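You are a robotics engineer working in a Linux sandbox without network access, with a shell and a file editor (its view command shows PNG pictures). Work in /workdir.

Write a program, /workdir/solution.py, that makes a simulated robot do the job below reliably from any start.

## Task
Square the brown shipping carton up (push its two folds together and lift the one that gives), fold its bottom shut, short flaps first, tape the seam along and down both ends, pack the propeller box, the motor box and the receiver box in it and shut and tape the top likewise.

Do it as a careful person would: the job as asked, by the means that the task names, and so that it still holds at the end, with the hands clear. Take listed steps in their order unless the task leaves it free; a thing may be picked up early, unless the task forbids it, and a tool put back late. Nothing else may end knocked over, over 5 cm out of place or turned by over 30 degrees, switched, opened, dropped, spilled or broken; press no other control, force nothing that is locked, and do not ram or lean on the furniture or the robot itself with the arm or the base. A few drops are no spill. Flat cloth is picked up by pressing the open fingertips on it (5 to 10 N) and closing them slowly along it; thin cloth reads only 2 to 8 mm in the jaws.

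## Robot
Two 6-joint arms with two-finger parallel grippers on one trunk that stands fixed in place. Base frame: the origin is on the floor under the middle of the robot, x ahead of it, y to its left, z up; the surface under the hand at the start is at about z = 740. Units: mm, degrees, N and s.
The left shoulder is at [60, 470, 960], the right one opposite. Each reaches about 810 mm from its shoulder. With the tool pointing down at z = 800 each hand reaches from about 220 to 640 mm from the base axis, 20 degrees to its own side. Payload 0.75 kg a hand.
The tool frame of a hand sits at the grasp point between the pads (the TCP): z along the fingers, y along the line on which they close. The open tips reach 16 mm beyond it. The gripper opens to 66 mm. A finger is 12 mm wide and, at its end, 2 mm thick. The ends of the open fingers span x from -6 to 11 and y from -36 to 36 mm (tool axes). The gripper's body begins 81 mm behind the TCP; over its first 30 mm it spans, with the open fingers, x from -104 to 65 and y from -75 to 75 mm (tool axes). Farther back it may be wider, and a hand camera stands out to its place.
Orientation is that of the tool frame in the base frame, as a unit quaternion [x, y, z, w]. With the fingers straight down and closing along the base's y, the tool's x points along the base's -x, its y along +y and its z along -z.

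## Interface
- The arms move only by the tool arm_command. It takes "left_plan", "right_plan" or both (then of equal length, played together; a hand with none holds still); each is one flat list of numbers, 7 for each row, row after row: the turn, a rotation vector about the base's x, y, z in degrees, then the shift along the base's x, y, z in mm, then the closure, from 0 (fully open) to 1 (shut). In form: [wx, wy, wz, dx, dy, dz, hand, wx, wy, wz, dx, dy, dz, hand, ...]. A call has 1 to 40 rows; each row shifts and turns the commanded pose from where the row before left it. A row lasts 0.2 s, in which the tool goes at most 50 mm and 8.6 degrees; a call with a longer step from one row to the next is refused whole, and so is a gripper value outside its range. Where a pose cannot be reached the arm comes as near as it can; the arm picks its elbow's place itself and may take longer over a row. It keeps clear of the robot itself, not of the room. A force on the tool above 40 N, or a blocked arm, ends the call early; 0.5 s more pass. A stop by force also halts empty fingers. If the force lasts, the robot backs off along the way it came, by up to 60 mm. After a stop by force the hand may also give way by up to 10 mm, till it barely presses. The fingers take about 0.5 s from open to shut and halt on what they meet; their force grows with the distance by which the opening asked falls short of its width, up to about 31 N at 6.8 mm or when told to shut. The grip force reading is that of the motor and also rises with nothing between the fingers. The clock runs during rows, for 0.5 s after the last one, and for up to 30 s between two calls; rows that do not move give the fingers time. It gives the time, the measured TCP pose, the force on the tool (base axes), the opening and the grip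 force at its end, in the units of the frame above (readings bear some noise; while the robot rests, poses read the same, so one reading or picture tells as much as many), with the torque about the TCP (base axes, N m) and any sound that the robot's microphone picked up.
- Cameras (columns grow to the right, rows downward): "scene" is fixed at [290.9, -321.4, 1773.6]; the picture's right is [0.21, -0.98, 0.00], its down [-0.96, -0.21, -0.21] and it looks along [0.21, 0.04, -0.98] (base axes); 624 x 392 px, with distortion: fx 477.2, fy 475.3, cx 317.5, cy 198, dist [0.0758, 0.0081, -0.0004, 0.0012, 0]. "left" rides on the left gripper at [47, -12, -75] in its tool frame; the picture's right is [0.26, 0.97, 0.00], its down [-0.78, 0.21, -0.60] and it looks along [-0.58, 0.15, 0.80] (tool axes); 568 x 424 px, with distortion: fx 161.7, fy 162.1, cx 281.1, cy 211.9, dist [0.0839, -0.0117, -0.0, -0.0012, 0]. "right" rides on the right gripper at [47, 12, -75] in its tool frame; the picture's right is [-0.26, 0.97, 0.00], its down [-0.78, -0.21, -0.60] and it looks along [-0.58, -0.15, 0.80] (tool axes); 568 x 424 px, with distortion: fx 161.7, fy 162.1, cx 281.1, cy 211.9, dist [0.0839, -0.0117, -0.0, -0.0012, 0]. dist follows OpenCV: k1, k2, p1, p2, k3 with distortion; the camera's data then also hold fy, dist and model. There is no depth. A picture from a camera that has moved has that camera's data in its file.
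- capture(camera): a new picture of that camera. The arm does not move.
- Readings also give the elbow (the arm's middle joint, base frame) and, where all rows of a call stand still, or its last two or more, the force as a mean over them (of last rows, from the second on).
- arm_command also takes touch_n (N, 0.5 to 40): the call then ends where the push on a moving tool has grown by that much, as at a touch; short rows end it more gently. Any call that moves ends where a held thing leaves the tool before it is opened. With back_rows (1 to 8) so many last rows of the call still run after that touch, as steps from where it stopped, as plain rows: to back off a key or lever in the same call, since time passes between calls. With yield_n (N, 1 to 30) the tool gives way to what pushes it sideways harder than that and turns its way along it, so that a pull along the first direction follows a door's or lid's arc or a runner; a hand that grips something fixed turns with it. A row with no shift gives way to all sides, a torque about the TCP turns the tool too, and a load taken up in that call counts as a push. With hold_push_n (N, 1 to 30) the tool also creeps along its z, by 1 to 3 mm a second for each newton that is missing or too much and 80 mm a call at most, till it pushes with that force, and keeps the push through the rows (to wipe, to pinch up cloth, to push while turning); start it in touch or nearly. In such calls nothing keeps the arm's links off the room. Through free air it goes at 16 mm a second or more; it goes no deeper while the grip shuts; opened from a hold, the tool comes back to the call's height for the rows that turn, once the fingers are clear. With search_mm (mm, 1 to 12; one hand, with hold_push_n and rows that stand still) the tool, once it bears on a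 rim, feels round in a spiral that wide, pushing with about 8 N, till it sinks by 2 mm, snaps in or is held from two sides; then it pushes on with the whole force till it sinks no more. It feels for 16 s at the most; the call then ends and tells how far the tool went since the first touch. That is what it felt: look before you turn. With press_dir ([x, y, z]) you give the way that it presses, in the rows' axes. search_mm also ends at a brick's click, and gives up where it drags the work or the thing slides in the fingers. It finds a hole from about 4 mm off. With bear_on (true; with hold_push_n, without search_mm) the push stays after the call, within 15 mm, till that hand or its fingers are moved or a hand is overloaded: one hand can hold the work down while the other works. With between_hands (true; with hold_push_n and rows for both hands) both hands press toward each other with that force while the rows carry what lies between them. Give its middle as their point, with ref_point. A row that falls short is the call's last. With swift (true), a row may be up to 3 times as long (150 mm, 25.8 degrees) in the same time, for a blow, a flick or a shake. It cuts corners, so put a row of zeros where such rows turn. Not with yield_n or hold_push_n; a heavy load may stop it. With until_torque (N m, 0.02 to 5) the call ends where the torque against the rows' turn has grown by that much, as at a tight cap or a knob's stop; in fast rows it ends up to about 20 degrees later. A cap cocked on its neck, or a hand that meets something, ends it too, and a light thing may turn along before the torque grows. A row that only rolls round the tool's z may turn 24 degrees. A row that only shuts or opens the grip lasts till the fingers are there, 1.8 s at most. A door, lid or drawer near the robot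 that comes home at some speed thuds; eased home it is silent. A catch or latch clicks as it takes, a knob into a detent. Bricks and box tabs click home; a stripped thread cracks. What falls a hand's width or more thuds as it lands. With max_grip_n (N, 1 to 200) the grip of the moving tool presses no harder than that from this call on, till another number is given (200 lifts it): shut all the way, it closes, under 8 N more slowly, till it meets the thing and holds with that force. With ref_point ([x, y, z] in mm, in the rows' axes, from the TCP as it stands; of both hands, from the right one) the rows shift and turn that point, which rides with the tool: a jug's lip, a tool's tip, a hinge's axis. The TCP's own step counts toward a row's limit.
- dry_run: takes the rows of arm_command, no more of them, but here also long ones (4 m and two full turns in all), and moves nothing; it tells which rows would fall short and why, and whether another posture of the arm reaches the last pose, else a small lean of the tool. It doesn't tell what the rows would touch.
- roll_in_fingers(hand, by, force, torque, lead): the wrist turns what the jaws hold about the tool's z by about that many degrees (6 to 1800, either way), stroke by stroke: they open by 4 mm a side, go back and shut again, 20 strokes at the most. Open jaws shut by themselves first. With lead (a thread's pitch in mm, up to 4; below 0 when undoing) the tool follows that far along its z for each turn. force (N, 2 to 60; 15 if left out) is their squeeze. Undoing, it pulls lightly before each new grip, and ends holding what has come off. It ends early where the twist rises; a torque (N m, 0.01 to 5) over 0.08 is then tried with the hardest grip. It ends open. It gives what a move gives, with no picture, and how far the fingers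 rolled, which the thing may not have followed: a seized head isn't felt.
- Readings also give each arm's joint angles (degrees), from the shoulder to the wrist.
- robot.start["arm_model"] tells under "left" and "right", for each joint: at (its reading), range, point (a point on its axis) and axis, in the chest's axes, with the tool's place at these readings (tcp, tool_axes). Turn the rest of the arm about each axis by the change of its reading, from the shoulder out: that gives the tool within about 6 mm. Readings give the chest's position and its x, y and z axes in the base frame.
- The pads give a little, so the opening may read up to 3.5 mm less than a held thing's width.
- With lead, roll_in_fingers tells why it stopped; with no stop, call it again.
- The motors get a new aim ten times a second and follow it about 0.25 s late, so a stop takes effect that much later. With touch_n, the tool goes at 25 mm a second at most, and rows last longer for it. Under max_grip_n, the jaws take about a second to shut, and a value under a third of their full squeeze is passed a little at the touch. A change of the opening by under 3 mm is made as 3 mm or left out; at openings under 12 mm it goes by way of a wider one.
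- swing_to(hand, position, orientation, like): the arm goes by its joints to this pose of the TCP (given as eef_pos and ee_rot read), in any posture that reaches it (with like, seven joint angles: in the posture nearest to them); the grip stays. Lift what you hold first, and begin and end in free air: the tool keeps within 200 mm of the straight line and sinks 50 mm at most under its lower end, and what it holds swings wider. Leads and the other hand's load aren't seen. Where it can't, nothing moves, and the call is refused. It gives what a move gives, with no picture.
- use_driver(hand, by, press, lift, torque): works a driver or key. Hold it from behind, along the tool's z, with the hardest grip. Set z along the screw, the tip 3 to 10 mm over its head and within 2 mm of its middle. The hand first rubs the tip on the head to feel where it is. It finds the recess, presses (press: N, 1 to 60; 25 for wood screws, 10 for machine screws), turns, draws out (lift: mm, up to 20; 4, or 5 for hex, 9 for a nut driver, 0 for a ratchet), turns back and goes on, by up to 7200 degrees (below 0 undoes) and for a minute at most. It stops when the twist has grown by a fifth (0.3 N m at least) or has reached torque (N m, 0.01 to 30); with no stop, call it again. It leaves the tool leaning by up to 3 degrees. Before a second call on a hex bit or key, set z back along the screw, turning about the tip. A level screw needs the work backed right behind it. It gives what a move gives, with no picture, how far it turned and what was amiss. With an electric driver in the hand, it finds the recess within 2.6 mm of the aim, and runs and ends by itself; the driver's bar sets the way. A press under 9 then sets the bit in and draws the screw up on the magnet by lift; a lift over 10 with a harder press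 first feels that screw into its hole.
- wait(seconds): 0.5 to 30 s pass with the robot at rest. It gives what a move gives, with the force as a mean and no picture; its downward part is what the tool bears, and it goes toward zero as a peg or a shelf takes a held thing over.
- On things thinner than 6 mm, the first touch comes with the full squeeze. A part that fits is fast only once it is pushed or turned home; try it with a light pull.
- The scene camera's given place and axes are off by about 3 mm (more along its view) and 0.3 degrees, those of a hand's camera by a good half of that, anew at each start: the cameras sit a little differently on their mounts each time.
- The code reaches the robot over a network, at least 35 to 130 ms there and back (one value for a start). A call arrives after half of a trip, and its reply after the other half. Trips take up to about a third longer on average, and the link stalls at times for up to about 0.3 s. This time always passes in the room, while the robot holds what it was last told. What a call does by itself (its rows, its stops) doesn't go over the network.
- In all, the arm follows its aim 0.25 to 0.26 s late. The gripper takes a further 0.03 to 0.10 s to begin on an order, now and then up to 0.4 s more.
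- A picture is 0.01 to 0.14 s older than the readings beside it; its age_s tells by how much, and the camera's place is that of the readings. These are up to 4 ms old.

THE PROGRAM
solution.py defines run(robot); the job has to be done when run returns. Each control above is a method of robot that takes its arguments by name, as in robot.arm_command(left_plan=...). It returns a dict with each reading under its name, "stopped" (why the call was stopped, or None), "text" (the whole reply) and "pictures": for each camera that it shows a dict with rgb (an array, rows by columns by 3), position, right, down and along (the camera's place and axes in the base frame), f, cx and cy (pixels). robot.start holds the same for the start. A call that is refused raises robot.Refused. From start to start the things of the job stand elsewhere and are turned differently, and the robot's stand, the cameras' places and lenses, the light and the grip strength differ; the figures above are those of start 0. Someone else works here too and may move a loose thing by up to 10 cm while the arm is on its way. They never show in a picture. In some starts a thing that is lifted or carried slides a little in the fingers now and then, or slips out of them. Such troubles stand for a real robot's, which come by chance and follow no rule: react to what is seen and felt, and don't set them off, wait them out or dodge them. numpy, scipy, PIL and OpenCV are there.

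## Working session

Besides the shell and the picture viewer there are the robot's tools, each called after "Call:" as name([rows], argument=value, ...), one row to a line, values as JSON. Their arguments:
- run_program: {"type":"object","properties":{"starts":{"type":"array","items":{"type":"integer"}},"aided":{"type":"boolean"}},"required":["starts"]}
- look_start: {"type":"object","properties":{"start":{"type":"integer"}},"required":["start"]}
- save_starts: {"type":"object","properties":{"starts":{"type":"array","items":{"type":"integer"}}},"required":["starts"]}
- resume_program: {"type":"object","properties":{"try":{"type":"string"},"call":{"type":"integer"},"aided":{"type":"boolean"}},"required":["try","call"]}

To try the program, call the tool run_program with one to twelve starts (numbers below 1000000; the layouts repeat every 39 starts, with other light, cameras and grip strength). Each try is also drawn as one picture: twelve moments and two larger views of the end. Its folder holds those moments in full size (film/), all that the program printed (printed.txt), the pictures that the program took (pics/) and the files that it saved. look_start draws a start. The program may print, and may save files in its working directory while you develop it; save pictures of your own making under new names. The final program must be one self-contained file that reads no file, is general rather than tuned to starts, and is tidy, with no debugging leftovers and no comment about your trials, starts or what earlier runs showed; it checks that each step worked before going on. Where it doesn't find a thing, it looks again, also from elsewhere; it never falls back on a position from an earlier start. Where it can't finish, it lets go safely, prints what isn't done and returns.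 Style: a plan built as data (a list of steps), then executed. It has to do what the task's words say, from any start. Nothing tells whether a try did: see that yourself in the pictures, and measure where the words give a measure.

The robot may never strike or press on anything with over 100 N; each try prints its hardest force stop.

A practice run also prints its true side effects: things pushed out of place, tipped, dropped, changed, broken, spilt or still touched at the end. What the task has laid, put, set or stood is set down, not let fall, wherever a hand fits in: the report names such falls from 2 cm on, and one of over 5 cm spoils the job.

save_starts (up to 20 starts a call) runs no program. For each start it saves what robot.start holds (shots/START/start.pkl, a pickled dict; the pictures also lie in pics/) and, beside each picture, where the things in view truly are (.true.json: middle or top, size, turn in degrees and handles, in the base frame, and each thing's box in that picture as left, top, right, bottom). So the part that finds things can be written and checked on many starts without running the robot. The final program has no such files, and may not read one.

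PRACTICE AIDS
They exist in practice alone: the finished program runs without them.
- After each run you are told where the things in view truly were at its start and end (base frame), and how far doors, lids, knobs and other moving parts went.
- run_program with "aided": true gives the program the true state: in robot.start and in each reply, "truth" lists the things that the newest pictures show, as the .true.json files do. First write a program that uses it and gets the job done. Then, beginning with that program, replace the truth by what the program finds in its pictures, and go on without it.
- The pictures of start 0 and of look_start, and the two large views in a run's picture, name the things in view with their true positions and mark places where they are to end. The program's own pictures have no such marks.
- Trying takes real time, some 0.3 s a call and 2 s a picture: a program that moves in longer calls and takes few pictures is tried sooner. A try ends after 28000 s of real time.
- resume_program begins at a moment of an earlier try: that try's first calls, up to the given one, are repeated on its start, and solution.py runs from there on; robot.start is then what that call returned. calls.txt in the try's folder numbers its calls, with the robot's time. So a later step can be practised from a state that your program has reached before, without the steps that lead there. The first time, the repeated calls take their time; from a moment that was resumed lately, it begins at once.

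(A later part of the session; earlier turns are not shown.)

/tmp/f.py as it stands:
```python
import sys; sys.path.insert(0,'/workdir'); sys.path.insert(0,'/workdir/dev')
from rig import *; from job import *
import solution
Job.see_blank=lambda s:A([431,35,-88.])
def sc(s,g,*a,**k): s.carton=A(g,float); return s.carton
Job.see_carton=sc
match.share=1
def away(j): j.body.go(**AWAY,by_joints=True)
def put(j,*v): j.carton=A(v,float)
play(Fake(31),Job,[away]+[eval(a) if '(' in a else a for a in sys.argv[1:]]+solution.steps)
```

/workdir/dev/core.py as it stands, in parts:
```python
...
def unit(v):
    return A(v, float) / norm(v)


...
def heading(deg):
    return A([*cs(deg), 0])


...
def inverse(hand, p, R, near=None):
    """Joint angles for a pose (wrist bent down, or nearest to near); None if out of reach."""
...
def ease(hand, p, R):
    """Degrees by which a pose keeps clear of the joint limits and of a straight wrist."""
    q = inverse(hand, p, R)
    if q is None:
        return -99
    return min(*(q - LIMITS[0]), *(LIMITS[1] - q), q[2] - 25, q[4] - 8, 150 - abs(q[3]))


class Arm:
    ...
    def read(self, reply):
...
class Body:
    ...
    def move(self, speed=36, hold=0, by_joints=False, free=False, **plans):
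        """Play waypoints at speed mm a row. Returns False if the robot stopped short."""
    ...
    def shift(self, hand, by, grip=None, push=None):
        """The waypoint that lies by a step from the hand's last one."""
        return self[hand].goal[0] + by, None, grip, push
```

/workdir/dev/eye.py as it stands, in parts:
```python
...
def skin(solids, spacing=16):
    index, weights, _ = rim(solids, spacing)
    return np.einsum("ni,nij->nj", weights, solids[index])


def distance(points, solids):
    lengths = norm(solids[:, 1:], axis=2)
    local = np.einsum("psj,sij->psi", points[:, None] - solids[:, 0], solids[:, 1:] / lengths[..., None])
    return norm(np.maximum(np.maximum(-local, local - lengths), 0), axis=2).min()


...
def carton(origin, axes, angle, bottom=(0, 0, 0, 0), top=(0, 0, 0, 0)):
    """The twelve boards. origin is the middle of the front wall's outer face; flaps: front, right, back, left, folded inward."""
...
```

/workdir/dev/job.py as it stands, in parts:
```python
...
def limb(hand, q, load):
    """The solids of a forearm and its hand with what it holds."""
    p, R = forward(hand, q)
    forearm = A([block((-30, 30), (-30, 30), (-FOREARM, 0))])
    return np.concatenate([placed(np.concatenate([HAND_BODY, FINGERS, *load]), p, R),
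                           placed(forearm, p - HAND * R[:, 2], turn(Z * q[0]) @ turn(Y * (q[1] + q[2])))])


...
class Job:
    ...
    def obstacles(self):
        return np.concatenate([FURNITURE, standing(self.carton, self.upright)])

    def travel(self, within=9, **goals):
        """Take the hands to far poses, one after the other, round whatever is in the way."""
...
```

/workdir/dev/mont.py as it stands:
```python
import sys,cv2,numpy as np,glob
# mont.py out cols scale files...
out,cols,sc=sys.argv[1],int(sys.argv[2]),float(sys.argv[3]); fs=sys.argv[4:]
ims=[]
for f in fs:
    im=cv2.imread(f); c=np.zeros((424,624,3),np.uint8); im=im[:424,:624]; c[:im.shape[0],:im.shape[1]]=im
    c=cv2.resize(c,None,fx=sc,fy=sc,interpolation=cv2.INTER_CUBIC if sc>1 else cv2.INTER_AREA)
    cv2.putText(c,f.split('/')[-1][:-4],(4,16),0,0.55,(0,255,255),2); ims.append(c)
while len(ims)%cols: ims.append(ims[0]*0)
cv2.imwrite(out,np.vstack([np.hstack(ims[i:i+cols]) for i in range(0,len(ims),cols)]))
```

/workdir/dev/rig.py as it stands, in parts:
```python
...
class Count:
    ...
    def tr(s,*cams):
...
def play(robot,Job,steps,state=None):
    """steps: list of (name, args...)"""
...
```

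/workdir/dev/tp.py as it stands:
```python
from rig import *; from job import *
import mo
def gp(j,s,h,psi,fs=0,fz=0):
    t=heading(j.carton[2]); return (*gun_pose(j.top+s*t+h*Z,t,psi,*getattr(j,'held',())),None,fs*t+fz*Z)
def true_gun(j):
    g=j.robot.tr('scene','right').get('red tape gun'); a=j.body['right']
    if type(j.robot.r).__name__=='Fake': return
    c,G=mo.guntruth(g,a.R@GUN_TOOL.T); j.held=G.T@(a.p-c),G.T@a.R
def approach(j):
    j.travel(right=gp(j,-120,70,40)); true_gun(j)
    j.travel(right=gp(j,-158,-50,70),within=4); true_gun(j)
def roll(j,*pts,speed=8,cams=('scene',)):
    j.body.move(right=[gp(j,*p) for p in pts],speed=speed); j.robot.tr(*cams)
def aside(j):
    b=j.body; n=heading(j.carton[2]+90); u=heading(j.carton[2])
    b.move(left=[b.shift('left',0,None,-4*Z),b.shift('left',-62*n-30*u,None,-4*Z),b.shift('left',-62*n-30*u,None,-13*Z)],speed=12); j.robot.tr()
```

Call:
resume_program(try="048_start31", call=131, aided=true)

```text
start 31: the program ran to its end; ended at 263 s after 56 calls; force stops 0; side effects: spares carton front bottom is still touched; spares gun is still touched; picture: runs/056_start31/film.png
truly, at the start (base frame, mm): brown shipping carton middle [416.0, -46.0, 742.0], turned -87.0 degrees; propeller box middle [431.0, 207.0, 757.0], turned -108.0 degrees; brown shipping carton inside top [371.0, -48.0, 828.0], turned -87.0 degrees; motor box middle [327.0, 258.0, 760.0], turned 94.0 degrees; receiver box middle [642.0, 177.0, 755.0], turned 137.0 degrees; brown shipping carton left bottom flap middle [324.0, -15.0, 749.0], turned to 0.0 degrees (shut 90.0, open 0.0); brown shipping carton front bottom flap middle [322.0, -50.0, 742.0], turned to 0.0 degrees (shut 90.0, open 0.0); brown shipping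 carton left wall middle [414.0, -11.0, 749.0], turned to 2.0 degrees (shut 90.0, open 0.0); brown shipping carton back bottom flap middle [330.0, -220.0, 752.0], turned to 0.0 degrees (shut 90.0, open 0.0); brown shipping carton left top flap middle [504.0, -6.0, 749.0], turned to 0.0 degrees (shut 90.0, open 0.0); brown shipping carton back wall middle [424.0, -215.0, 752.0], turned to 178.0 degrees (shut 90.0, open 0.0); brown shipping carton front top flap middle [510.0, -41.0, 742.0], turned to 0.0 degrees (shut 90.0, open 0.0); brown shipping carton back top flap middle [518.0, -211.0, 752.0], turned to 0.0 degrees (shut 90.0, open 0.0)
truly, at the end (base frame, mm): brown shipping carton middle [306.0, -81.0, 876.0], turned -146.0 degrees; propeller box middle [430.0, 234.0, 757.0], turned -109.0 degrees; brown shipping carton inside top [354.0, -152.0, 921.0], turned -146.0 degrees; motor box middle [327.0, 258.0, 760.0], turned 94.0 degrees; receiver box middle [642.0, 177.0, 755.0], turned 137.0 degrees; brown shipping carton front bottom flap middle [330.0, -116.0, 927.0], turned to 90.5 degrees (shut 90.0, open 0.0); red tape gun middle [211.0, -276.0, 1070.0], turned 36.0 degrees; brown shipping carton left bottom flap middle [416.0, -108.0, 916.0], turned to 99.2 degrees (shut 90.0, open 0.0); brown shipping carton back bottom flap middle [374.0, -192.0, 927.0], turned to 90.4 degrees (shut 90.0, open 0.0); brown shipping carton right bottom flap middle [287.0, -200.0, 916.0], turned to 99.3 degrees (shut 90.0, open 0.0); brown shipping carton left wall middle [452.0, -86.0, 876.0], turned to 87.7 degrees (shut 90.0, open 0.0); brown shipping carton back wall middle [398.0, -228.0, 876.0], turned to 92.3 degrees (shut 90.0, open 0.0); brown shipping carton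 right wall middle [251.0, -223.0, 876.0], turned to 87.7 degrees (shut 90.0, open 0.0)
truly, parts that move: brown shipping carton left bottom flap turns from 90 (shut) to 0 (open) degrees: 0 at the start, 0 to 103.1 on the way, 99.2 at the end; brown shipping carton front bottom flap turns from 90 (shut) to 0 (open) degrees: 0 at the start, -1.4 to 90.5 on the way, 90.5 at the end; brown shipping carton left wall turns from 90 (shut) to 0 (open) degrees: 2 at the start, 2 to 87.7 on the way, 87.7 at the end; brown shipping carton back bottom flap turns from 90 (shut) to 0 (open) degrees: 0 at the start, -25.2 to 90.5 on the way, 90.4 at the end; brown shipping carton left top flap turns from 90 (shut) to 0 (open) degrees: 0 at the start, -1 to 0 on the way, -1 at the end; brown shipping carton back wall turns from 90 (shut) to 0 (open) degrees: 178 at the start, 92.3 to 178 on the way, 92.3 at the end; brown shipping carton front top flap turns from 90 (shut) to 0 (open) degrees: 0 at the start, -0.2 to 2.1 on the way, 1.6 at the end; brown shipping carton back top flap turns from 90 (shut) to 0 (open) degrees: 0 at the start, -0.1 to 2.2 on the way, 0.2 at the end
```

```bash
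cd /workdir; dev/L grep -v -e saved -e route
```

```text
/workdir/runs/056_start31
== slide (360, -160, -142)
   fan 20
[132 186s]  R p[459 -49 1023] e[1 0 -7] r[-1 0 0] F[-13 -11 -5] w66
[133 187s]  R p[447 -39 986] e[2 0 -7] r[0 1 0] F[17 12 2] w66
[134 188s]  R p[445 -39 992] e[1 0 -1] r[0 0 0] F[16 12 2] w66
[135 190s]  R p[444 -38 993] e[-1 0 0] r[0 0 0] F[-8 -5 -1] w2
[136 193s]  R p[429 -251 996] e[-3 1 3] r[0 -1 0] F[11 3 0] w2
    truth [309.0, -92.0, 877.0] -143.0 88 BBF=-25 LBF=100 RBF=101 BW=92 LW=88 RW=88
[138 195s]  R p[428 -251 997] e[-3 0 4] r[0 -1 0] F[6 3 -1] w46
[139 196s]  R p[440 -265 1032] e[-2 0 2] r[0 -1 0] F[1 0 -5] w46
[140 198s]  R p[247 -401 1044] e[-3 -1 4] r[1 -1 0] F[4 2 3] w46
   carton [ 361.7 -161.2 -142.6   87.9   -0.6   90.2  -26.1   89.8] 0.79
    truth [310.0, -93.0, 876.0] -143.0 90 BBF=-25 LBF=100 RBF=101 BW=92 LW=88 RW=88
== fold_long
[143 203s]  L p[254 -63 926] e[-6 -2 -2] r[0 0 0] F[-2 8 2] w66
[144 207s]  R p[478 -308 956] e[-2 1 -1] r[-1 0 0] F[-14 0 -2] w66
[145 208s]  L p[284 -86 927] e[3 2 -1] r[0 0 0] F[-1 7 1] w66 R p[465 -289 953] e[0 1 -5] r[0 0 0] F[14 1 -1] w66
[146 209s]  L p[282 -87 927] e[2 1 -1] r[0 0 0] F[-2 10 -1] w66 R p[463 -289 955] e[-1 0 -3] r[0 1 0] F[6 1 -5] w66
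[147 210s]  R p[465 -290 958] e[0 0 0] r[0 0 0] F[8 0 -4] w66
[148 211s]  L p[283 -93 929] e[-1 0 1] r[0 0 0] F[-3 10 0] w66 R p[459 -282 966] e[0 0 -1] r[0 0 0] F[15 1 -1] w66
[149 214s]  L p[286 -95 933] e[2 -2 5] r[0 -1 0] F[-5 12 0] w66 R p[420 -232 976] e[2 -2 0] r[0 0 -1] F[16 -2 3] w66
    truth [312.0, -93.0, 876.0] -143.0 89 BBF=37 LBF=100 RBF=100 BW=92 LW=88 RW=88
[151 216s]  L p[285 -92 926] e[1 1 -1] r[0 0 0] F[1 -1 2] w66 R p[404 -212 935] e[-1 -1 0] r[0 0 -1] F[5 2 8] w66
    truth [310.0, -93.0, 876.0] -143.0 90 BBF=90 LBF=100 RBF=100 fTF=2 BW=92 LW=88 RW=88
[153 218s]  L p[274 -78 1003] e[1 0 -4] r[0 0 0] F[2 -1 -5] w66 R p[404 -212 935] e[-1 -1 0] r[0 0 -1] F[2 1 14] w66
[154 221s]  L p[304 -123 1004] e[-3 1 -1] r[0 0 0] F[-7 15 1] w66 R p[404 -213 935] e[-1 -1 0] r[0 0 -1] F[1 -5 12] w66
    truth [311.0, -93.0, 876.0] -143.0 90 BBF=90 fBF=27 LBF=100 RBF=100 fTF=2 BW=92 LW=88 RW=88
[156 222s]  L p[324 -149 981] e[-4 1 -7] r[1 0 0] F[-6 15 2] w66 R p[406 -215 934] e[1 -4 0] r[0 0 -1] F[-3 -6 12] w66
    truth [313.0, -95.0, 876.0] -143.0 90 BBF=90 fBF=58 LBF=100 RBF=100 BTF=2 BW=92 LW=88 RW=88
[158 224s]  L p[345 -174 945] e[-2 1 -4] r[0 0 0] F[0 -2 10] w66 R p[406 -215 934] e[1 -3 0] r[0 0 -1] F[-4 -3 10] w66
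    truth [313.0, -95.0, 876.0] -143.0 90 BBF=90 fBF=89 LBF=100 RBF=100 BTF=2 BW=92 LW=88 RW=88
[160 226s]  L p[349 -173 944] e[2 2 -4] r[0 0 0] F[3 -7 18] w66 R p[406 -212 936] e[1 -1 1] r[0 0 0] F[0 0 -5] w66
[161 227s]  R p[428 -242 1013] e[-1 1 -1] r[0 0 0] F[0 0 -5] w66
[162 229s]  R p[247 -401 1043] e[-3 -1 3] r[1 -1 1] F[5 1 4] w66
    truth [311.0, -93.0, 876.0] -143.0 90 BBF=90 fBF=87 LBF=100 RBF=100 fTF=2 BW=92 LW=88 RW=88
== take_gun
[165 232s]  R p[391 -504 880] e[2 2 1] r[0 0 0] F[1 0 4] w53
[166 235s]  R p[408 -499 768] e[0 -1 -1] r[0 0 0] F[-5 1 5] w53
[167 236s]  R p[408 -499 769] e[0 -1 0] r[0 0 0] F[7 -3 -3] w22
[168 238s]  R p[410 -498 830] e[3 1 1] r[0 0 0] F[1 0 -10] w22
[169 240s]  R p[408 -496 992] e[0 2 3] r[1 0 0] F[2 0 -10] w22
    truth [311.0, -93.0, 876.0] -143.0 90 BBF=90 fBF=87 LBF=100 RBF=100 BW=92 LW=88 RW=88
    roller [ 593. -455.  970.] [ -5.4 373.9  39.1] psi 111 cant 57 tcp [-47. -18.  -1.] slip [-2.  2.  5.]
== approach
[172 244s]  R p[351 -167 1157] e[-5 1 4] r[1 1 0] F[-8 -3 -8] w22
    truth [311.0, -93.0, 876.0] -143.0 90 BBF=90 fBF=87 LBF=100 RBF=100 BW=92 LW=88 RW=88
    roller [440. -96. 993.] [-102.1   -4.2   61.8] psi 45 cant -4 tcp [-54. -14.  -0.] slip [-5.  2.  4.]
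[175 246s]  R p[460 -85 1076] e[-1 0 -2] r[0 0 0] F[-16 -8 -11] w22
    truth [311.0, -93.0, 876.0] -143.0 90 BBF=90 fBF=87 LBF=100 RBF=100 BW=92 LW=88 RW=88
    roller [488. -65. 879.] [-159.     0.5  -52.2] psi 70 cant 0 tcp [-55. -14.  -2.] slip [-4.  1.  4.]
== roll (-136, -50, 70) (-133, -50, 70, 4)
[178 248s]  R p[443 -96 1070] e[3 3 -8] r[0 0 1] F[22 12 -3] w22
    truth [311.0, -93.0, 876.0] -143.0 90 BBF=90 fBF=87 LBF=100 RBF=100 BW=92 LW=88 RW=88
    roller [472. -76. 873.] [-139.3   -0.2  -58.2] psi 69 cant 0 tcp [-56. -14.  -1.] slip [-6.  2.  4.]
== roll (-133, -25, 62, 4) (-133, 0, 54, 3) (-131, 12, 52, 2) (-122, 17, 52, 1) (-110, 12, 52, 0, -3) (-95, 10, 55, 0, -7)
[180 251s] [('heard', 'rip')] R p[376 -151 1118] e[7 1 -5] r[0 -2 1] F[1 1 0] w22
    truth [311.0, -93.0, 876.0] -143.0 90 BBF=90 fBF=90 LBF=99 RBF=100 BW=92 LW=88 RW=88
    roller [450. -99. 940.] [-108.2    4.4    9.1] psi 52 cant 1 tcp [-55. -14.  -0.] slip [-5.  2.  3.]
== aside
[182 254s]  L p[333 -105 945] e[0 2 -4] r[0 0 0] F[1 -6 17] w66
    truth [305.0, -80.0, 876.0] -146.0 90 BBF=90 fBF=90 LBF=99 RBF=99 BW=92 LW=88 RW=88
    roller [ 450. -100.  940.] [-107.6    5.2    9.1] psi 52 cant 1 tcp [-55. -14.  -0.] slip [-5.  2.  3.]
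== roll (-50, 10, 55, 0, -7) (0, 10, 55, 0, -7)
[184 257s] [('heard', 'rip, rip')] R p[298 -212 1120] e[3 -2 -3] r[-1 0 0] F[10 4 1] w22
    truth [305.0, -80.0, 876.0] -146.0 90 BBF=90 fBF=90 LBF=99 RBF=99 BW=92 LW=88 RW=88
    roller [ 365. -162.  940.] [-2.5  2.6  8.5] psi 54 cant 0 tcp [-55. -14.   1.] slip [-6.  2.  3.]
== roll (60, 10, 48, 0, -7) (110, 10, 40, 0, -6)
[186 262s] [('heard', 'snap')] R p[172 -307 1094] e[1 -3 -1] r[-2 0 0] F[5 1 1] w22
    truth [306.0, -81.0, 876.0] -146.0 90 BBF=90 fBF=90 LBF=99 RBF=99 BW=92 LW=88 RW=88
    roller [ 272. -233.  940.] [114.8   2.2   8.6] psi 41 cant 1 tcp [-53. -14.   2.] slip [-5.  2.  4.]
```

```bash
cd /workdir; P=runs/056_start31/pics; F=($(ls $P/*scene.png | tail -3)); python3 dev/mont.py v/a.png 2 1 ${F[1]} ${F[2]}; ls runs/056_start31/film | tr '\n' ' '; tail -12 runs/056_start31/calls.txt; ls runs/056_start31/*.pkl
```

```text
00_182s.png 01_193s.png 02_198s.png 03_209s.png 04_216s.png 05_222s.png 06_225s.png 07_240s.png 08_246s.png 09_252s.png 10_257s.png 11_263s.png 176 246.1 s capture
177 246.2 s capture
178 247.6 s arm_command
179 247.6 s capture
180 251.4 s arm_command
181 251.5 s capture
182 254.1 s arm_command
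183 254.2 s capture
184 257.4 s arm_command
185 257.5 s capture
186 262.5 s arm_command
187 262.6 s capture
runs/056_start31/142.pkl
runs/056_start31/164.pkl
runs/056_start31/171.pkl
runs/056_start31/177.pkl
runs/056_start31/179.pkl
runs/056_start31/181.pkl
runs/056_start31/183.pkl
runs/056_start31/185.pkl
runs/056_start31/187.pkl
```

View /workdir/v/a.png

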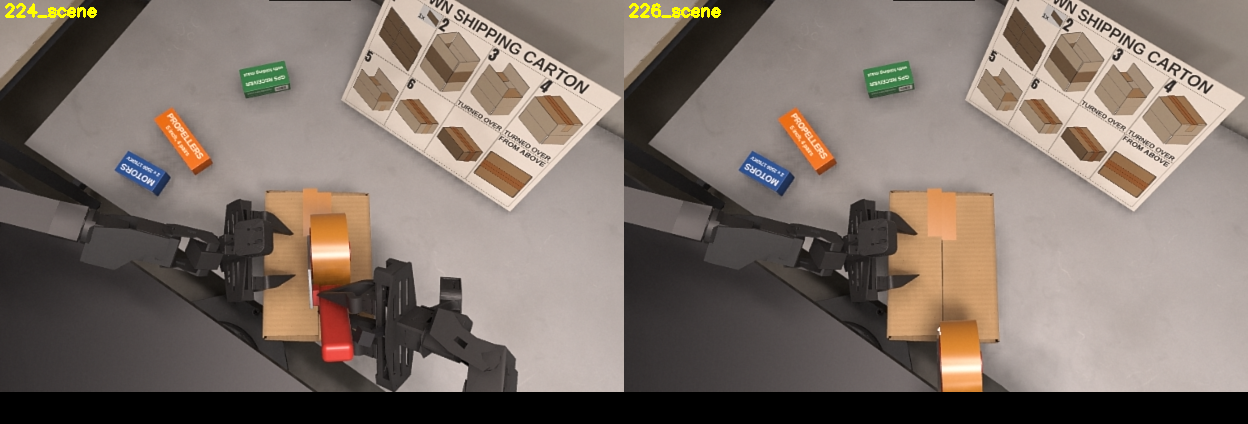

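```bash
cd /workdir; python3 - <<'E'
import cv2,numpy as np
P='/workdir/runs/056_start31/pics/'
import glob
fs=sorted(glob.glob(P+'*scene.png'))[-4:]
ims=[cv2.resize(cv2.imread(f)[160:290,265:375],None,fx=3.4,fy=3.4,interpolation=cv2.INTER_CUBIC) for f in fs]
cv2.imwrite('/workdir/v/a.png',np.hstack(ims)); print(fs)
E
```

```text
['/workdir/runs/056_start31/pics/220_scene.png', '/workdir/runs/056_start31/pics/222_scene.png', '/workdir/runs/056_start31/pics/224_scene.png', '/workdir/runs/056_start31/pics/226_scene.png']
```

View /workdir/v/a.png

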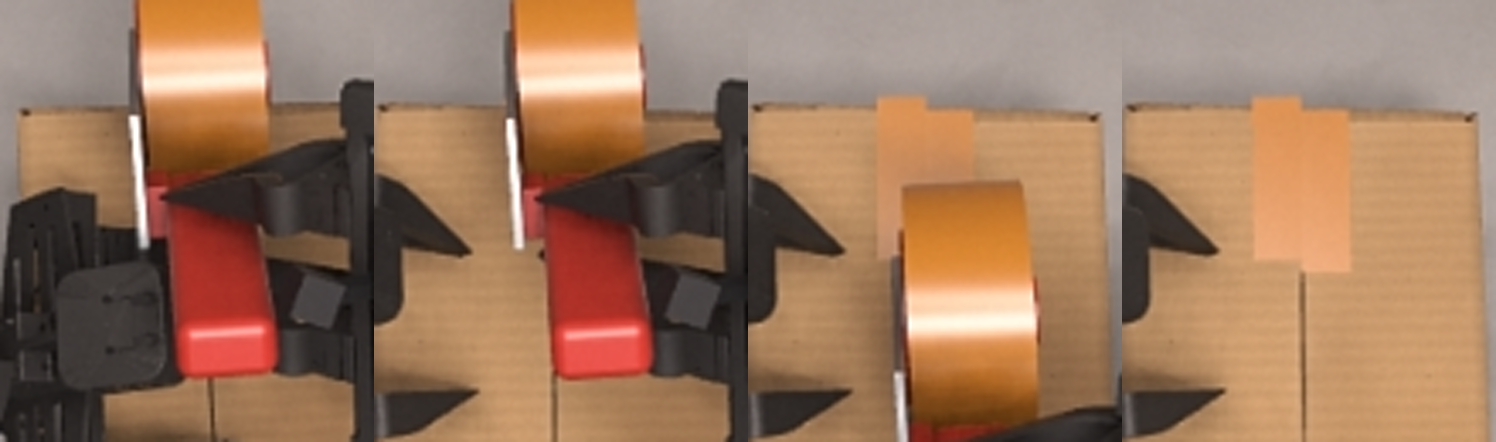

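```bash
cd /workdir; cat > solution.py <<'E'
import sys; sys.path.insert(0,'/workdir/dev')
from tp import *
steps=[(roll,(s,8,psi,0,-10)) for s,psi in ((0,55),(15,55),(30,55),(45,55),(60,53),(80,50),(100,45),(112,40))]+[
(roll,(122,8,38,0,-6)),(roll,(132,4,36,-1,-2)),(roll,(134,-8,34,-4)),(roll,(134,-25,32,-5)),(roll,(134,-45,30,-5)),(roll,(134,-60,30,-5))]
def run(robot):
    play(robot,Job,steps,'056_start31/185.pkl')
E
```

```text
(no output)
```

Call:
resume_program(try="056_start31", call=185, aided=true)

```text
start 31: the program ran to its end; ended at 275 s after 28 calls; force stops 0; side effects: spares carton front bottom is still touched; spares gun is still touched; picture: runs/057_start31/film.png
truly, at the start (base frame, mm): brown shipping carton middle [416.0, -46.0, 742.0], turned -87.0 degrees; propeller box middle [431.0, 207.0, 757.0], turned -108.0 degrees; brown shipping carton inside top [371.0, -48.0, 828.0], turned -87.0 degrees; motor box middle [327.0, 258.0, 760.0], turned 94.0 degrees; receiver box middle [642.0, 177.0, 755.0], turned 137.0 degrees; brown shipping carton left bottom flap middle [324.0, -15.0, 749.0], turned to 0.0 degrees (shut 90.0, open 0.0); brown shipping carton front bottom flap middle [322.0, -50.0, 742.0], turned to 0.0 degrees (shut 90.0, open 0.0); brown shipping carton left wall middle [414.0, -11.0, 749.0], turned to 2.0 degrees (shut 90.0, open 0.0); brown shipping carton back bottom flap middle [330.0, -220.0, 752.0], turned to 0.0 degrees (shut 90.0, open 0.0); brown shipping carton left top flap middle [504.0, -6.0, 749.0], turned to 0.0 degrees (shut 90.0, open 0.0); brown shipping carton back wall middle [424.0, -215.0, 752.0], turned to 178.0 degrees (shut 90.0, open 0.0); brown shipping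 carton front top flap middle [510.0, -41.0, 742.0], turned to 0.0 degrees (shut 90.0, open 0.0); brown shipping carton back top flap middle [518.0, -211.0, 752.0], turned to 0.0 degrees (shut 90.0, open 0.0)
truly, at the end (base frame, mm): brown shipping carton middle [306.0, -86.0, 876.0], turned -145.0 degrees; propeller box middle [430.0, 234.0, 757.0], turned -109.0 degrees; brown shipping carton inside top [356.0, -157.0, 921.0], turned -145.0 degrees; motor box middle [327.0, 258.0, 760.0], turned 94.0 degrees; receiver box middle [642.0, 177.0, 755.0], turned 137.0 degrees; brown shipping carton front bottom flap middle [331.0, -121.0, 927.0], turned to 90.5 degrees (shut 90.0, open 0.0); red tape gun middle [188.0, -297.0, 1026.0], turned 37.0 degrees; brown shipping carton left bottom flap middle [417.0, -112.0, 916.0], turned to 99.5 degrees (shut 90.0, open 0.0); brown shipping carton back bottom flap middle [376.0, -196.0, 927.0], turned to 90.5 degrees (shut 90.0, open 0.0); brown shipping carton right bottom flap middle [290.0, -206.0, 916.0], turned to 99.2 degrees (shut 90.0, open 0.0); brown shipping carton left wall middle [453.0, -88.0, 876.0], turned to 87.7 degrees (shut 90.0, open 0.0); brown shipping carton back wall middle [401.0, -232.0, 876.0], turned to 92.3 degrees (shut 90.0, open 0.0); brown shipping carton right wall middle [254.0, -230.0, 876.0], turned to 87.7 degrees (shut 90.0, open 0.0); brown shipping carton front top flap middle [308.0, -89.0, 782.0], turned to 4.6 degrees (shut 90.0, open 0.0); brown shipping carton left top flap middle [454.0, -88.0, 786.0], turned to -0.9 degrees (shut 90.0, open 0.0); brown shipping carton right top flap middle [255.0, -229.0, 786.0], turned to 1.2 degrees (shut 90.0, open 0.0)
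truly, parts that move: brown shipping carton left bottom flap turns from 90 (shut) to 0 (open) degrees: 0 at the start, 0 to 103.1 on the way, 99.5 at the end; brown shipping carton front bottom flap turns from 90 (shut) to 0 (open) degrees: 0 at the start, -1.4 to 90.5 on the way, 90.5 at the end; brown shipping carton left wall turns from 90 (shut) to 0 (open) degrees: 2 at the start, 2 to 87.7 on the way, 87.7 at the end; brown shipping carton back bottom flap turns from 90 (shut) to 0 (open) degrees: 0 at the start, -25.2 to 90.5 on the way, 90.5 at the end; brown shipping carton left top flap turns from 90 (shut) to 0 (open) degrees: 0 at the start, -1 to 0 on the way, -0.9 at the end; brown shipping carton back wall turns from 90 (shut) to 0 (open) degrees: 178 at the start, 92.3 to 178 on the way, 92.3 at the end; brown shipping carton front top flap turns from 90 (shut) to 0 (open) degrees: 0 at the start, -0.2 to 5.7 on the way, 4.6 at the end; brown shipping carton back top flap turns from 90 (shut) to 0 (open) degrees: 0 at the start, -0.1 to 2.2 on the way, 0.2 at the end
```

```bash
cd /workdir; dev/L grep -v -e saved -e route -e == -e BBF
```

```text
/workdir/runs/057_start31
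[186 258s] [('heard', 'rip')] R p[297 -212 1120] e[3 -2 -1] r[-1 -1 1] F[1 -1 10] w22
    roller [ 374. -156.  939.] [-12.5   3.2   8.3] psi 52 cant 1 tcp [-59. -14.   0.] slip [-5.  2.  2.]
[188 259s]  R p[285 -222 1119] e[3 -3 -2] r[-1 -2 1] F[6 2 6] w22
    roller [ 364. -165.  940.] [0.2 4.2 9.3] psi 51 cant 1 tcp [-59. -14.   1.] slip [-6.  2.  1.]
[190 260s] [('heard', 'rip')] R p[273 -231 1119] e[3 -2 -2] r[-1 -2 1] F[7 4 4] w22
    roller [ 350. -175.  939.] [17.7  4.2  8.4] psi 52 cant 1 tcp [-58. -15.   1.] slip [-6.  2.  2.]
[192 262s] [('heard', 'rip')] R p[262 -239 1119] e[3 -1 -2] r[-1 -2 1] F[6 2 5] w22
    roller [ 338. -183.  939.] [32.1  3.3  8.4] psi 52 cant 1 tcp [-58. -14.   1.] slip [-6.  2.  2.]
[194 263s] [('heard', 'rip')] R p[243 -253 1116] e[2 -2 -2] r[-1 -2 1] F[6 4 4] w22
    roller [ 326. -193.  940.] [47.9  3.6  9.4] psi 50 cant 1 tcp [-58. -14.   1.] slip [-6.  2.  2.]
[196 264s] [('heard', 'rip')] R p[220 -271 1111] e[1 -2 -2] r[-1 -1 1] F[7 2 4] w22
    roller [ 307. -206.  940.] [70.5  2.8  8.8] psi 47 cant 1 tcp [-58. -14.   1.] slip [-5.  2.  2.]
[198 266s] [('heard', 'rip')] R p[192 -293 1102] e[1 -3 -2] r[-1 -1 1] F[5 2 4] w22
    roller [ 291. -219.  941.] [91.   3.   9.7] psi 42 cant 1 tcp [-58. -14.   2.] slip [-5.  2.  2.]
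[200 267s] [('heard', 'rip')] R p[171 -308 1091] e[0 -2 -3] r[-2 -1 1] F[6 1 4] w22
    roller [ 279. -227.  940.] [105.9   2.2   9.3] psi 38 cant 1 tcp [-57. -14.   2.] slip [-6.  2.  2.]
[202 268s]  R p[158 -317 1089] e[0 -2 0] r[-2 -1 0] F[4 0 1] w22
    roller [ 269. -233.  941.] [117.5   0.5  10.1] psi 37 cant 1 tcp [-58. -14.   2.] slip [-5.  1.  3.]
[204 270s]  R p[148 -325 1085] e[2 -1 4] r[-1 0 0] F[4 0 -1] w22
    roller [ 260. -238.  940.] [127.2  -0.8   9.3] psi 35 cant 0 tcp [-58. -14.   2.] slip [-5.  1.  3.]
[206 271s]  R p[144 -329 1071] e[3 -1 8] r[1 -3 0] F[3 1 1] w22
    roller [ 266. -235.  941.] [120.7   0.9   9.5] psi 30 cant 0 tcp [-57. -14.   3.] slip [-6.  1.  3.]
[208 272s]  R p[144 -331 1055] e[8 0 13] r[2 -6 0] F[-2 2 8] w22
    roller [ 277. -229.  941.] [108.5   2.4  10. ] psi 24 cant 1 tcp [-57. -14.   2.] slip [-5.  1.  2.]
[210 274s] [('heard', 'rip')] R p[142 -335 1029] e[9 -1 13] r[2 -7 1] F[-1 1 10] w23
    roller [ 283. -224.  939.] [100.5   2.3   7.7] psi 16 cant 2 tcp [-56. -14.   3.] slip [-5.  1. -2.]
[212 275s] [('right hand out of reac', "row 1 (row 1: the arm would meet the robot's body; short by 5.0 mm and 0.0 degrees)")] R p[143 -334 1026] e[10 -1 25] r[2 -8 0] F[
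    roller [ 289. -224.  942.] [96.1  5.6 10.7] psi 15 cant 3 tcp [-57. -15.   2.] slip [-4.  1. -4.]
```

```bash
cd /workdir; cat >> dev/tp.py <<'E'
def peek(j,hand,spot,out):
    """look at a spot from the side out"""
    rng=np.random.default_rng(1); place,axes=j.eyes.mounts[hand]; best=(-9,)
    other=HANDS[hand=='left']; sol=np.concatenate([j.obstacles(),limb(other,j.body[other].q,j.loads[other])])
    for _ in range(3000):
        d=unit(out+rng.normal(size=3)*.55); 
        if d@out<.4: continue
        R=Rotation.random(random_state=rng).as_matrix()
        if R@axes[:,2]@-d<.75: continue
        p=spot+d*rng.uniform(120,220)-R@place
        if ease(hand,p,R)<12: continue
        w=min(distance(skin(limb(hand,inverse(hand,p,R),[]),30),sol),35)+10*(d@out)
        if w>best[0]: best=w,p,R
    print('   peek',best[0]); j.travel(**{hand:best[1:]},within=99); j.robot.tr(hand)
def lift(j):
    j.body.move(left=[j.body.shift('left',0,None,NO_PUSH),j.body.shift('left',60*Z-30*heading(j.carton[2]+90))],speed=20); j.robot.tr()
def away(j,h): j.travel(**{h:AWAY[h]},within=99)
def ends(j,*sides):
    u=heading(j.carton[2])
    for s in sides: peek(j,'left',j.top+s*125*u-35*Z,s*u)
E
cat > solution.py <<'E'
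import sys; sys.path.insert(0,'/workdir/dev')
from tp import *
def firm(j): j.body.move(left=(None,None,None,-16*Z))
def aside(j):
    b=j.body; n=heading(j.carton[2]+90); u=heading(j.carton[2]); d=-62*n-30*u
    b.move(left=[b.shift('left',0,None,NO_PUSH),b.shift('left',10*Z),b.shift('left',d+10*Z),b.shift('left',d),b.shift('left',d,None,-16*Z)],speed=14); j.robot.tr()
steps=[firm,(roll,(-150,-62,75),(-134,-62,75),(-128,-62,75,7)),(roll,(-128,-40,68,7)),(roll,(-128,-20,62,7)),(roll,(-128,-2,56,7),(-124,8,54,5,-3),(-114,10,54,2,-8)),(roll,(-106,7,54,0,-11),(-75,7,55,0,-11)),aside,
 (roll,(0,7,55,0,-11),(60,7,52,0,-11),(125,7,42,0,-11)),(roll,(140,7,39,0,-7),(143,0,37,-2,-3)),(roll,(134,-10,36,-6),(130,-20,35,-7)),(roll,(130,-40,35,-7)),(roll,(130,-55,35,-7)),
 (roll,(132,-55,43,-5)),(roll,(136,-55,51,-4)),(roll,(142,-55,59,-3)),(roll,(170,-50,55),(170,30,55),(120,80,55)),lift,(ends,-1)]
def run(robot):
    play(robot,Job,steps,'056_start31/177.pkl')
E
python3 /tmp/f.py "(put,361,-161,-142.6,88,-1,100,-24,100)" fold_long take_gun "__import__('tp').approach" 2>&1 | cut -c1-150 | grep -v '^\[' | sed -n '/== firm/,$p' | grep -v ==
```

```text
        hh 93 plat 82 tab 158 thing 999 l[-70  49  56  25  33 -34] q6>33
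        hh 84 plat 82 tab 158 thing 999 r[27 32 57 51 89 81] q6>89
        hh 72 plat 82 tab 158 thing 999 r[27 23 70 53 84 72] q6>84
        hh 62 plat 82 tab 158 thing 999 r[26 16 78 55 80 66] q6>80
        hh 41 plat 82 tab 158 thing 999 r[24  6 92 57 76 56] q6>75
        hh 31 plat 82 tab 158 thing 999 r[ 22   0 100  57  76  54] q6>75
        hh 3 plat 78 tab 165 thing 999 l[-69  34  82  37  22 -46] q6>21
        hh 74 plat 78 tab 165 thing 999 r[-11 -46 144  60 102  30] q6>77
        hh 224 plat 78 tab 165 thing 999 r[-28 -50 150  61 114  16] q6>105
        hh 221 plat 78 tab 165 thing 999 r[-25 -48 154  63 108   8] q6>108
        hh 217 plat 78 tab 165 thing 999 r[-25 -46 157  62 106   4] q6>105
        hh 214 plat 78 tab 165 thing 999 r[-25 -44 160  61 103   0] q6>103
        hh 202 plat 78 tab 165 thing 999 r[-13 -43 153  62  96  16] q6>96
        hh 191 plat 78 tab 165 thing 999 r[ -3 -39 145  60  91  30] q6>91
        hh 180 plat 78 tab 165 thing 999 r[  5 -34 138  57  89  42] q6>89
        hh 185 plat 78 tab 165 thing 999 r[  5 -35 114  60 100  60] q6>91
        hh 201 plat 80 tab 173 thing 999 l[-70  22  84  31  26 -39] q6>21
   peek 44.85091551231436
   route left 3
        hh 199 plat 166 tab 113 thing 999 l[ -37   54   63 -123   27 -121] q6>26
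        hh 459 plat 266 tab 85 thing 999 l[ -36   57   63 -131   26 -124] q6>26
```

```bash
cd /workdir; python3 - <<'E'
s=open('solution.py').read()
s=s.replace("(-75,7,55,0,-11)","(-92,7,56,0,-11)").replace("b.shift('left',10*Z),","b.shift('left',8*Z-6*n),b.shift('left',10*Z-45*n),")
open('solution.py','w').write(s)
E
python3 /tmp/f.py "(put,361,-161,-142.6,88,-1,100,-24,100)" fold_long take_gun "__import__('tp').approach" 2>&1 | cut -c1-150 | grep -v '^\[' | sed -n '/== aside/,$p' | grep -v == | head -2
```

```text
        hh 8 plat 78 tab 165 thing 999 l[-69  34  82  37  22 -46] q6>21
        hh 74 plat 78 tab 165 thing 999 r[-11 -46 144  60 102  30] q6>77
```

Call:
resume_program(try="056_start31", call=177, aided=true)

```text
start 31: the program ran to its end; ended at 294 s after 36 calls; force stops 0; side effects: spares gun is still touched; picture: runs/058_start31/film.png
truly, at the start (base frame, mm): brown shipping carton middle [416.0, -46.0, 742.0], turned -87.0 degrees; propeller box middle [431.0, 207.0, 757.0], turned -108.0 degrees; brown shipping carton inside top [371.0, -48.0, 828.0], turned -87.0 degrees; motor box middle [327.0, 258.0, 760.0], turned 94.0 degrees; receiver box middle [642.0, 177.0, 755.0], turned 137.0 degrees; brown shipping carton left bottom flap middle [324.0, -15.0, 749.0], turned to 0.0 degrees (shut 90.0, open 0.0); brown shipping carton front bottom flap middle [322.0, -50.0, 742.0], turned to 0.0 degrees (shut 90.0, open 0.0); brown shipping carton left wall middle [414.0, -11.0, 749.0], turned to 2.0 degrees (shut 90.0, open 0.0); brown shipping carton back bottom flap middle [330.0, -220.0, 752.0], turned to 0.0 degrees (shut 90.0, open 0.0); brown shipping carton left top flap middle [504.0, -6.0, 749.0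], turned to 0.0 degrees (shut 90.0, open 0.0); brown shipping carton back wall middle [424.0, -215.0, 752.0], turned to 178.0 degrees (shut 90.0, open 0.0); brown shipping carton front top flap middle [510.0, -41.0, 742.0], turned to 0.0 degrees (shut 90.0, open 0.0); brown shipping carton back top flap middle [518.0, -211.0, 752.0], turned to 0.0 degrees (shut 90.0, open 0.0)
truly, at the end (base frame, mm): brown shipping carton middle [265.0, -112.0, 876.0], turned -138.0 degrees; propeller box middle [430.0, 234.0, 757.0], turned -109.0 degrees; brown shipping carton inside top [323.0, -177.0, 921.0], turned -138.0 degrees; motor box middle [327.0, 258.0, 760.0], turned 94.0 degrees; receiver box middle [642.0, 177.0, 755.0], turned 137.0 degrees; red tape gun middle [242.0, -250.0, 1157.0], turned 41.0 degrees; brown shipping carton left wall middle [411.0, -98.0, 876.0], turned to 87.7 degrees (shut 90.0, open 0.0); brown shipping carton left top flap middle [412.0, -97.0, 787.0], turned to -0.9 degrees (shut 90.0, open 0.0); leaflet middle [783.0, -198.0, 873.0], turned -93.0 degrees; brown shipping carton left bottom flap middle [378.0, -125.0, 921.0], turned to 93.4 degrees (shut 90.0, open 0.0); brown shipping carton right bottom flap middle [263.0, -233.0, 920.0], turned to 94.8 degrees (shut 90.0, open 0.0); brown shipping carton back bottom flap middle [356.0, -224.0, 959.0], turned to 42.7 degrees (shut 90.0, open 0.0); brown shipping carton front bottom flap middle [288.0, -138.0, 953.0], turned to 53.5 degrees (shut 90.0, open 0.0); brown shipping carton right wall middle [230.0, -260.0, 876.0], turned to 87.7 degrees (shut 90.0, open 0.0); brown shipping carton back wall middle [376.0, -246.0, 876.0], turned to 92.3 degrees (shut 90.0, open 0.0); brown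 shipping carton back top flap middle [375.0, -245.0, 783.0], turned to 1.0 degrees (shut 90.0, open 0.0)
truly, parts that move: brown shipping carton left bottom flap turns from 90 (shut) to 0 (open) degrees: 0 at the start, 0 to 103.1 on the way, 93.4 at the end; brown shipping carton front bottom flap turns from 90 (shut) to 0 (open) degrees: 0 at the start, -1.4 to 90.4 on the way, 53.5 at the end; brown shipping carton left wall turns from 90 (shut) to 0 (open) degrees: 2 at the start, 2 to 87.8 on the way, 87.7 at the end; brown shipping carton back bottom flap turns from 90 (shut) to 0 (open) degrees: 0 at the start, -25.2 to 90.5 on the way, 42.7 at the end; brown shipping carton left top flap turns from 90 (shut) to 0 (open) degrees: 0 at the start, -1 to 0 on the way, -0.9 at the end; brown shipping carton back wall turns from 90 (shut) to 0 (open) degrees: 178 at the start, 92.2 to 178 on the way, 92.3 at the end; brown shipping carton front top flap turns from 90 (shut) to 0 (open) degrees: 0 at the start, -0.2 to 2.1 on the way, 1.5 at the end; brown shipping carton back top flap turns from 90 (shut) to 0 (open) degrees: 0 at the start, -0.1 to 2.2 on the way, 1 at the end
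```

```bash
cd /workdir; W=150 dev/L grep -v -e saved -e route -e ==
```

```text
/workdir/runs/058_start31
[178 247s]  L p[349 -172 944] e[2 3 -4] r[0 0 0] F[2 -6 21] w66
[179 249s]  R p[452 -91 1058] e[2 1 -10] r[0 0 1] F[24 12 -1] w22
    truth [310.0, -93.0, 876.0] -143.0 90 BBF=90 fBF=88 LBF=99 RBF=100 fTF=2 BW=92 LW=88 RW=88
    roller [468. -69. 856.] [-140.2   -8.8  -75.1] psi 72 cant -2 tcp [-60. -14.   1.] slip [-6. -0.  1.]
[181 250s]  R p[434 -106 1078] e[3 0 -9] r[0 0 1] F[21 11 -2] w22
    truth [310.0, -93.0, 876.0] -143.0 90 BBF=90 fBF=88 LBF=99 RBF=100 fTF=2 BW=92 LW=88 RW=88
    roller [469. -70. 881.] [-140.4   -7.5  -49.6] psi 65 cant -2 tcp [-58. -13.   1.] slip [-7.  0.  1.]
[183 252s]  R p[416 -117 1094] e[2 2 -8] r[-1 1 1] F[17 7 -2] w22
    truth [310.0, -93.0, 876.0] -143.0 90 BBF=90 fBF=88 LBF=98 RBF=100 fTF=2 BW=92 LW=88 RW=88
    roller [464. -71. 902.] [-136.3   -9.5  -29. ] psi 61 cant -2 tcp [-58. -14.   2.] slip [-7.  0.  2.]
[185 254s] [('heard', 'rip')] R p[388 -143 1109] e[5 0 -12] r[-1 -1 1] F[14 7 0] w22
    truth [310.0, -93.0, 876.0] -143.0 90 BBF=90 fBF=88 LBF=97 RBF=100 fTF=2 BW=92 LW=88 RW=88
    roller [461. -80. 931.] [-128.1   -4.7    0.2] psi 51 cant -1 tcp [-58. -14.   2.] slip [-6. -0.  2.]
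[187 255s]  R p[378 -154 1103] e[8 -2 -19] r[-1 -3 2] F[14 9 -4] w24
    truth [309.0, -93.0, 876.0] -143.0 90 BBF=90 fBF=88 LBF=94 RBF=100 fTF=2 BW=92 LW=88 RW=88
    roller [464. -83. 933.] [-128.5    0.3    1.7] psi 46 cant 1 tcp [-58. -14.   2.] slip [-5. -0. -4.]
[189 259s] [('heard', 'rip')] L p[333 -105 945] e[1 2 -3] r[0 0 0] F[0 -2 20] w66
    truth [265.0, -112.0, 876.0] -138.0 90 BBF=54 fBF=90 LBF=93 RBF=95 fTF=2 BW=92 LW=88 RW=88
    roller [429. -98. 914.] [-91.8  -9.9 -17. ] psi 57 cant -3 tcp [-61. -14.   2.] slip [-7. -3.  2.]
[191 267s] [('heard', 'rip, snap')] R p[164 -315 1091] e[0 -5 -5] r[-3 0 0] F[5 1 4] w23
    truth [264.0, -112.0, 876.0] -138.0 90 BBF=43 fBF=90 LBF=93 RBF=95 fTF=2 BW=92 LW=88 RW=88
    roller [ 267. -222.  940.] [112.   -9.6   9.4] psi 37 cant -1 tcp [-60. -14.   3.] slip [-5. -2. -2.]
[193 268s]  R p[141 -330 1083] e[2 -1 4] r[-1 -2 0] F[4 0 0] w22
    truth [264.0, -112.0, 876.0] -138.0 90 BBF=43 fBF=90 LBF=93 RBF=95 fTF=2 BW=92 LW=88 RW=88
    roller [ 250. -231.  941.] [130.6 -12.4   9.5] psi 34 cant -1 tcp [-60. -14.   4.] slip [-5. -2.  2.]
[195 270s]  R p[156 -324 1067] e[10 0 13] r[2 -5 0] F[-2 -2 5] w22
    truth [264.0, -112.0, 876.0] -138.0 90 BBF=43 fBF=90 LBF=93 RBF=95 fTF=2 BW=92 LW=88 RW=88
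    roller [ 277. -217.  940.] [101.3  -6.8   9. ] psi 28 cant -1 tcp [-61. -14.   4.] slip [-5. -2.  2.]
[197 271s]  R p[158 -324 1050] e[12 0 16] r[3 -7 0] F[-3 -1 8] w23
    truth [264.0, -112.0, 876.0] -138.0 90 BBF=43 fBF=90 LBF=93 RBF=95 fTF=2 BW=92 LW=88 RW=88
    roller [ 287. -211.  939.] [89.4 -5.4  8.3] psi 22 cant -1 tcp [-59. -13.   4.] slip [-6. -2. -1.]
[199 272s]  R p[159 -323 1038] e[13 1 19] r[3 -9 1] F[-3 1 11] w24
    truth [265.0, -112.0, 876.0] -138.0 90 BBF=43 fBF=90 LBF=93 RBF=95 BW=92 LW=88 RW=88
    roller [ 297. -207.  942.] [79.1 -3.3 11.3] psi 18 cant 3 tcp [-59. -14.   3.] slip [-3. -1. -4.]
[201 274s]  R p[173 -310 1057] e[12 2 20] r[4 -9 2] F[-8 0 3] w24
    truth [265.0, -112.0, 876.0] -138.0 90 BBF=43 fBF=90 LBF=93 RBF=95 BW=92 LW=88 RW=88
    roller [ 301. -204.  940.] [74.1 -2.6  8.6] psi 25 cant 4 tcp [-59. -15.   4.] slip [-2. -0. -4.]
[203 275s]  R p[187 -296 1073] e[10 4 21] r[4 -9 3] F[-7 -1 5] w25
    truth [265.0, -112.0, 876.0] -138.0 90 BBF=43 fBF=90 LBF=93 RBF=95 BW=92 LW=88 RW=88
    roller [ 308. -198.  942.] [64.9 -3.7 10.7] psi 30 cant 6 tcp [-59. -16.   3.] slip [ 1.  1. -7.]
[205 276s]  R p[200 -283 1085] e[8 6 21] r[5 -10 4] F[-8 -2 8] w26
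    truth [265.0, -112.0, 876.0] -138.0 90 BBF=43 fBF=90 LBF=93 RBF=95 BW=92 LW=88 RW=88
    roller [ 317. -195.  942.] [56.  -0.9 10.6] psi 35 cant 9 tcp [-60. -16.   2.] slip [ 4.  3. -9.]
[207 282s]  R p[202 -283 1197] e[3 0 4] r[0 0 0] F[-5 -2 -11] w22
    truth [265.0, -112.0, 876.0] -138.0 90 BBF=43 fBF=90 LBF=93 RBF=95 BW=92 LW=88 RW=88
    roller [ 273. -217. 1012.] [104.2 -10.   81. ] psi 53 cant -3 tcp [-64. -15.   1.] slip [-6. -1.  2.]
[209 284s]  L p[315 -82 1004] e[0 1 -5] r[0 0 0] F[5 -11 -2] w66
    truth [265.0, -112.0, 876.0] -138.0 90 BBF=43 fBF=54 LBF=93 RBF=95 BW=92 LW=88 RW=88
    roller [ 273. -217. 1012.] [104.2 -10.   81. ] psi 53 cant -3 tcp [-65. -14.   1.] slip [-6. -1.  2.]
   peek 44.8510100188472
[212 294s]  L p[611 -10 888] e[3 4 -4] r[1 0 0] F[-1 2 3] w66
    truth [265.0, -112.0, 876.0] -138.0 90 BBF=43 fBF=54 LBF=93 RBF=95 BW=92 LW=88 RW=88
    roller [ 275. -216. 1014.] [102.5  -9.   83.3] psi 52 cant -3 tcp [-64. -15.   1.] slip [-6. -0.  2.]
```

```bash
cd /workdir; P=runs/058_start31/pics; python3 dev/mont.py v/a.png 2 1 $(ls $P/*left.png | tail -1) $(ls $P/*scene.png | tail -1)
```

```text
(no output)
```

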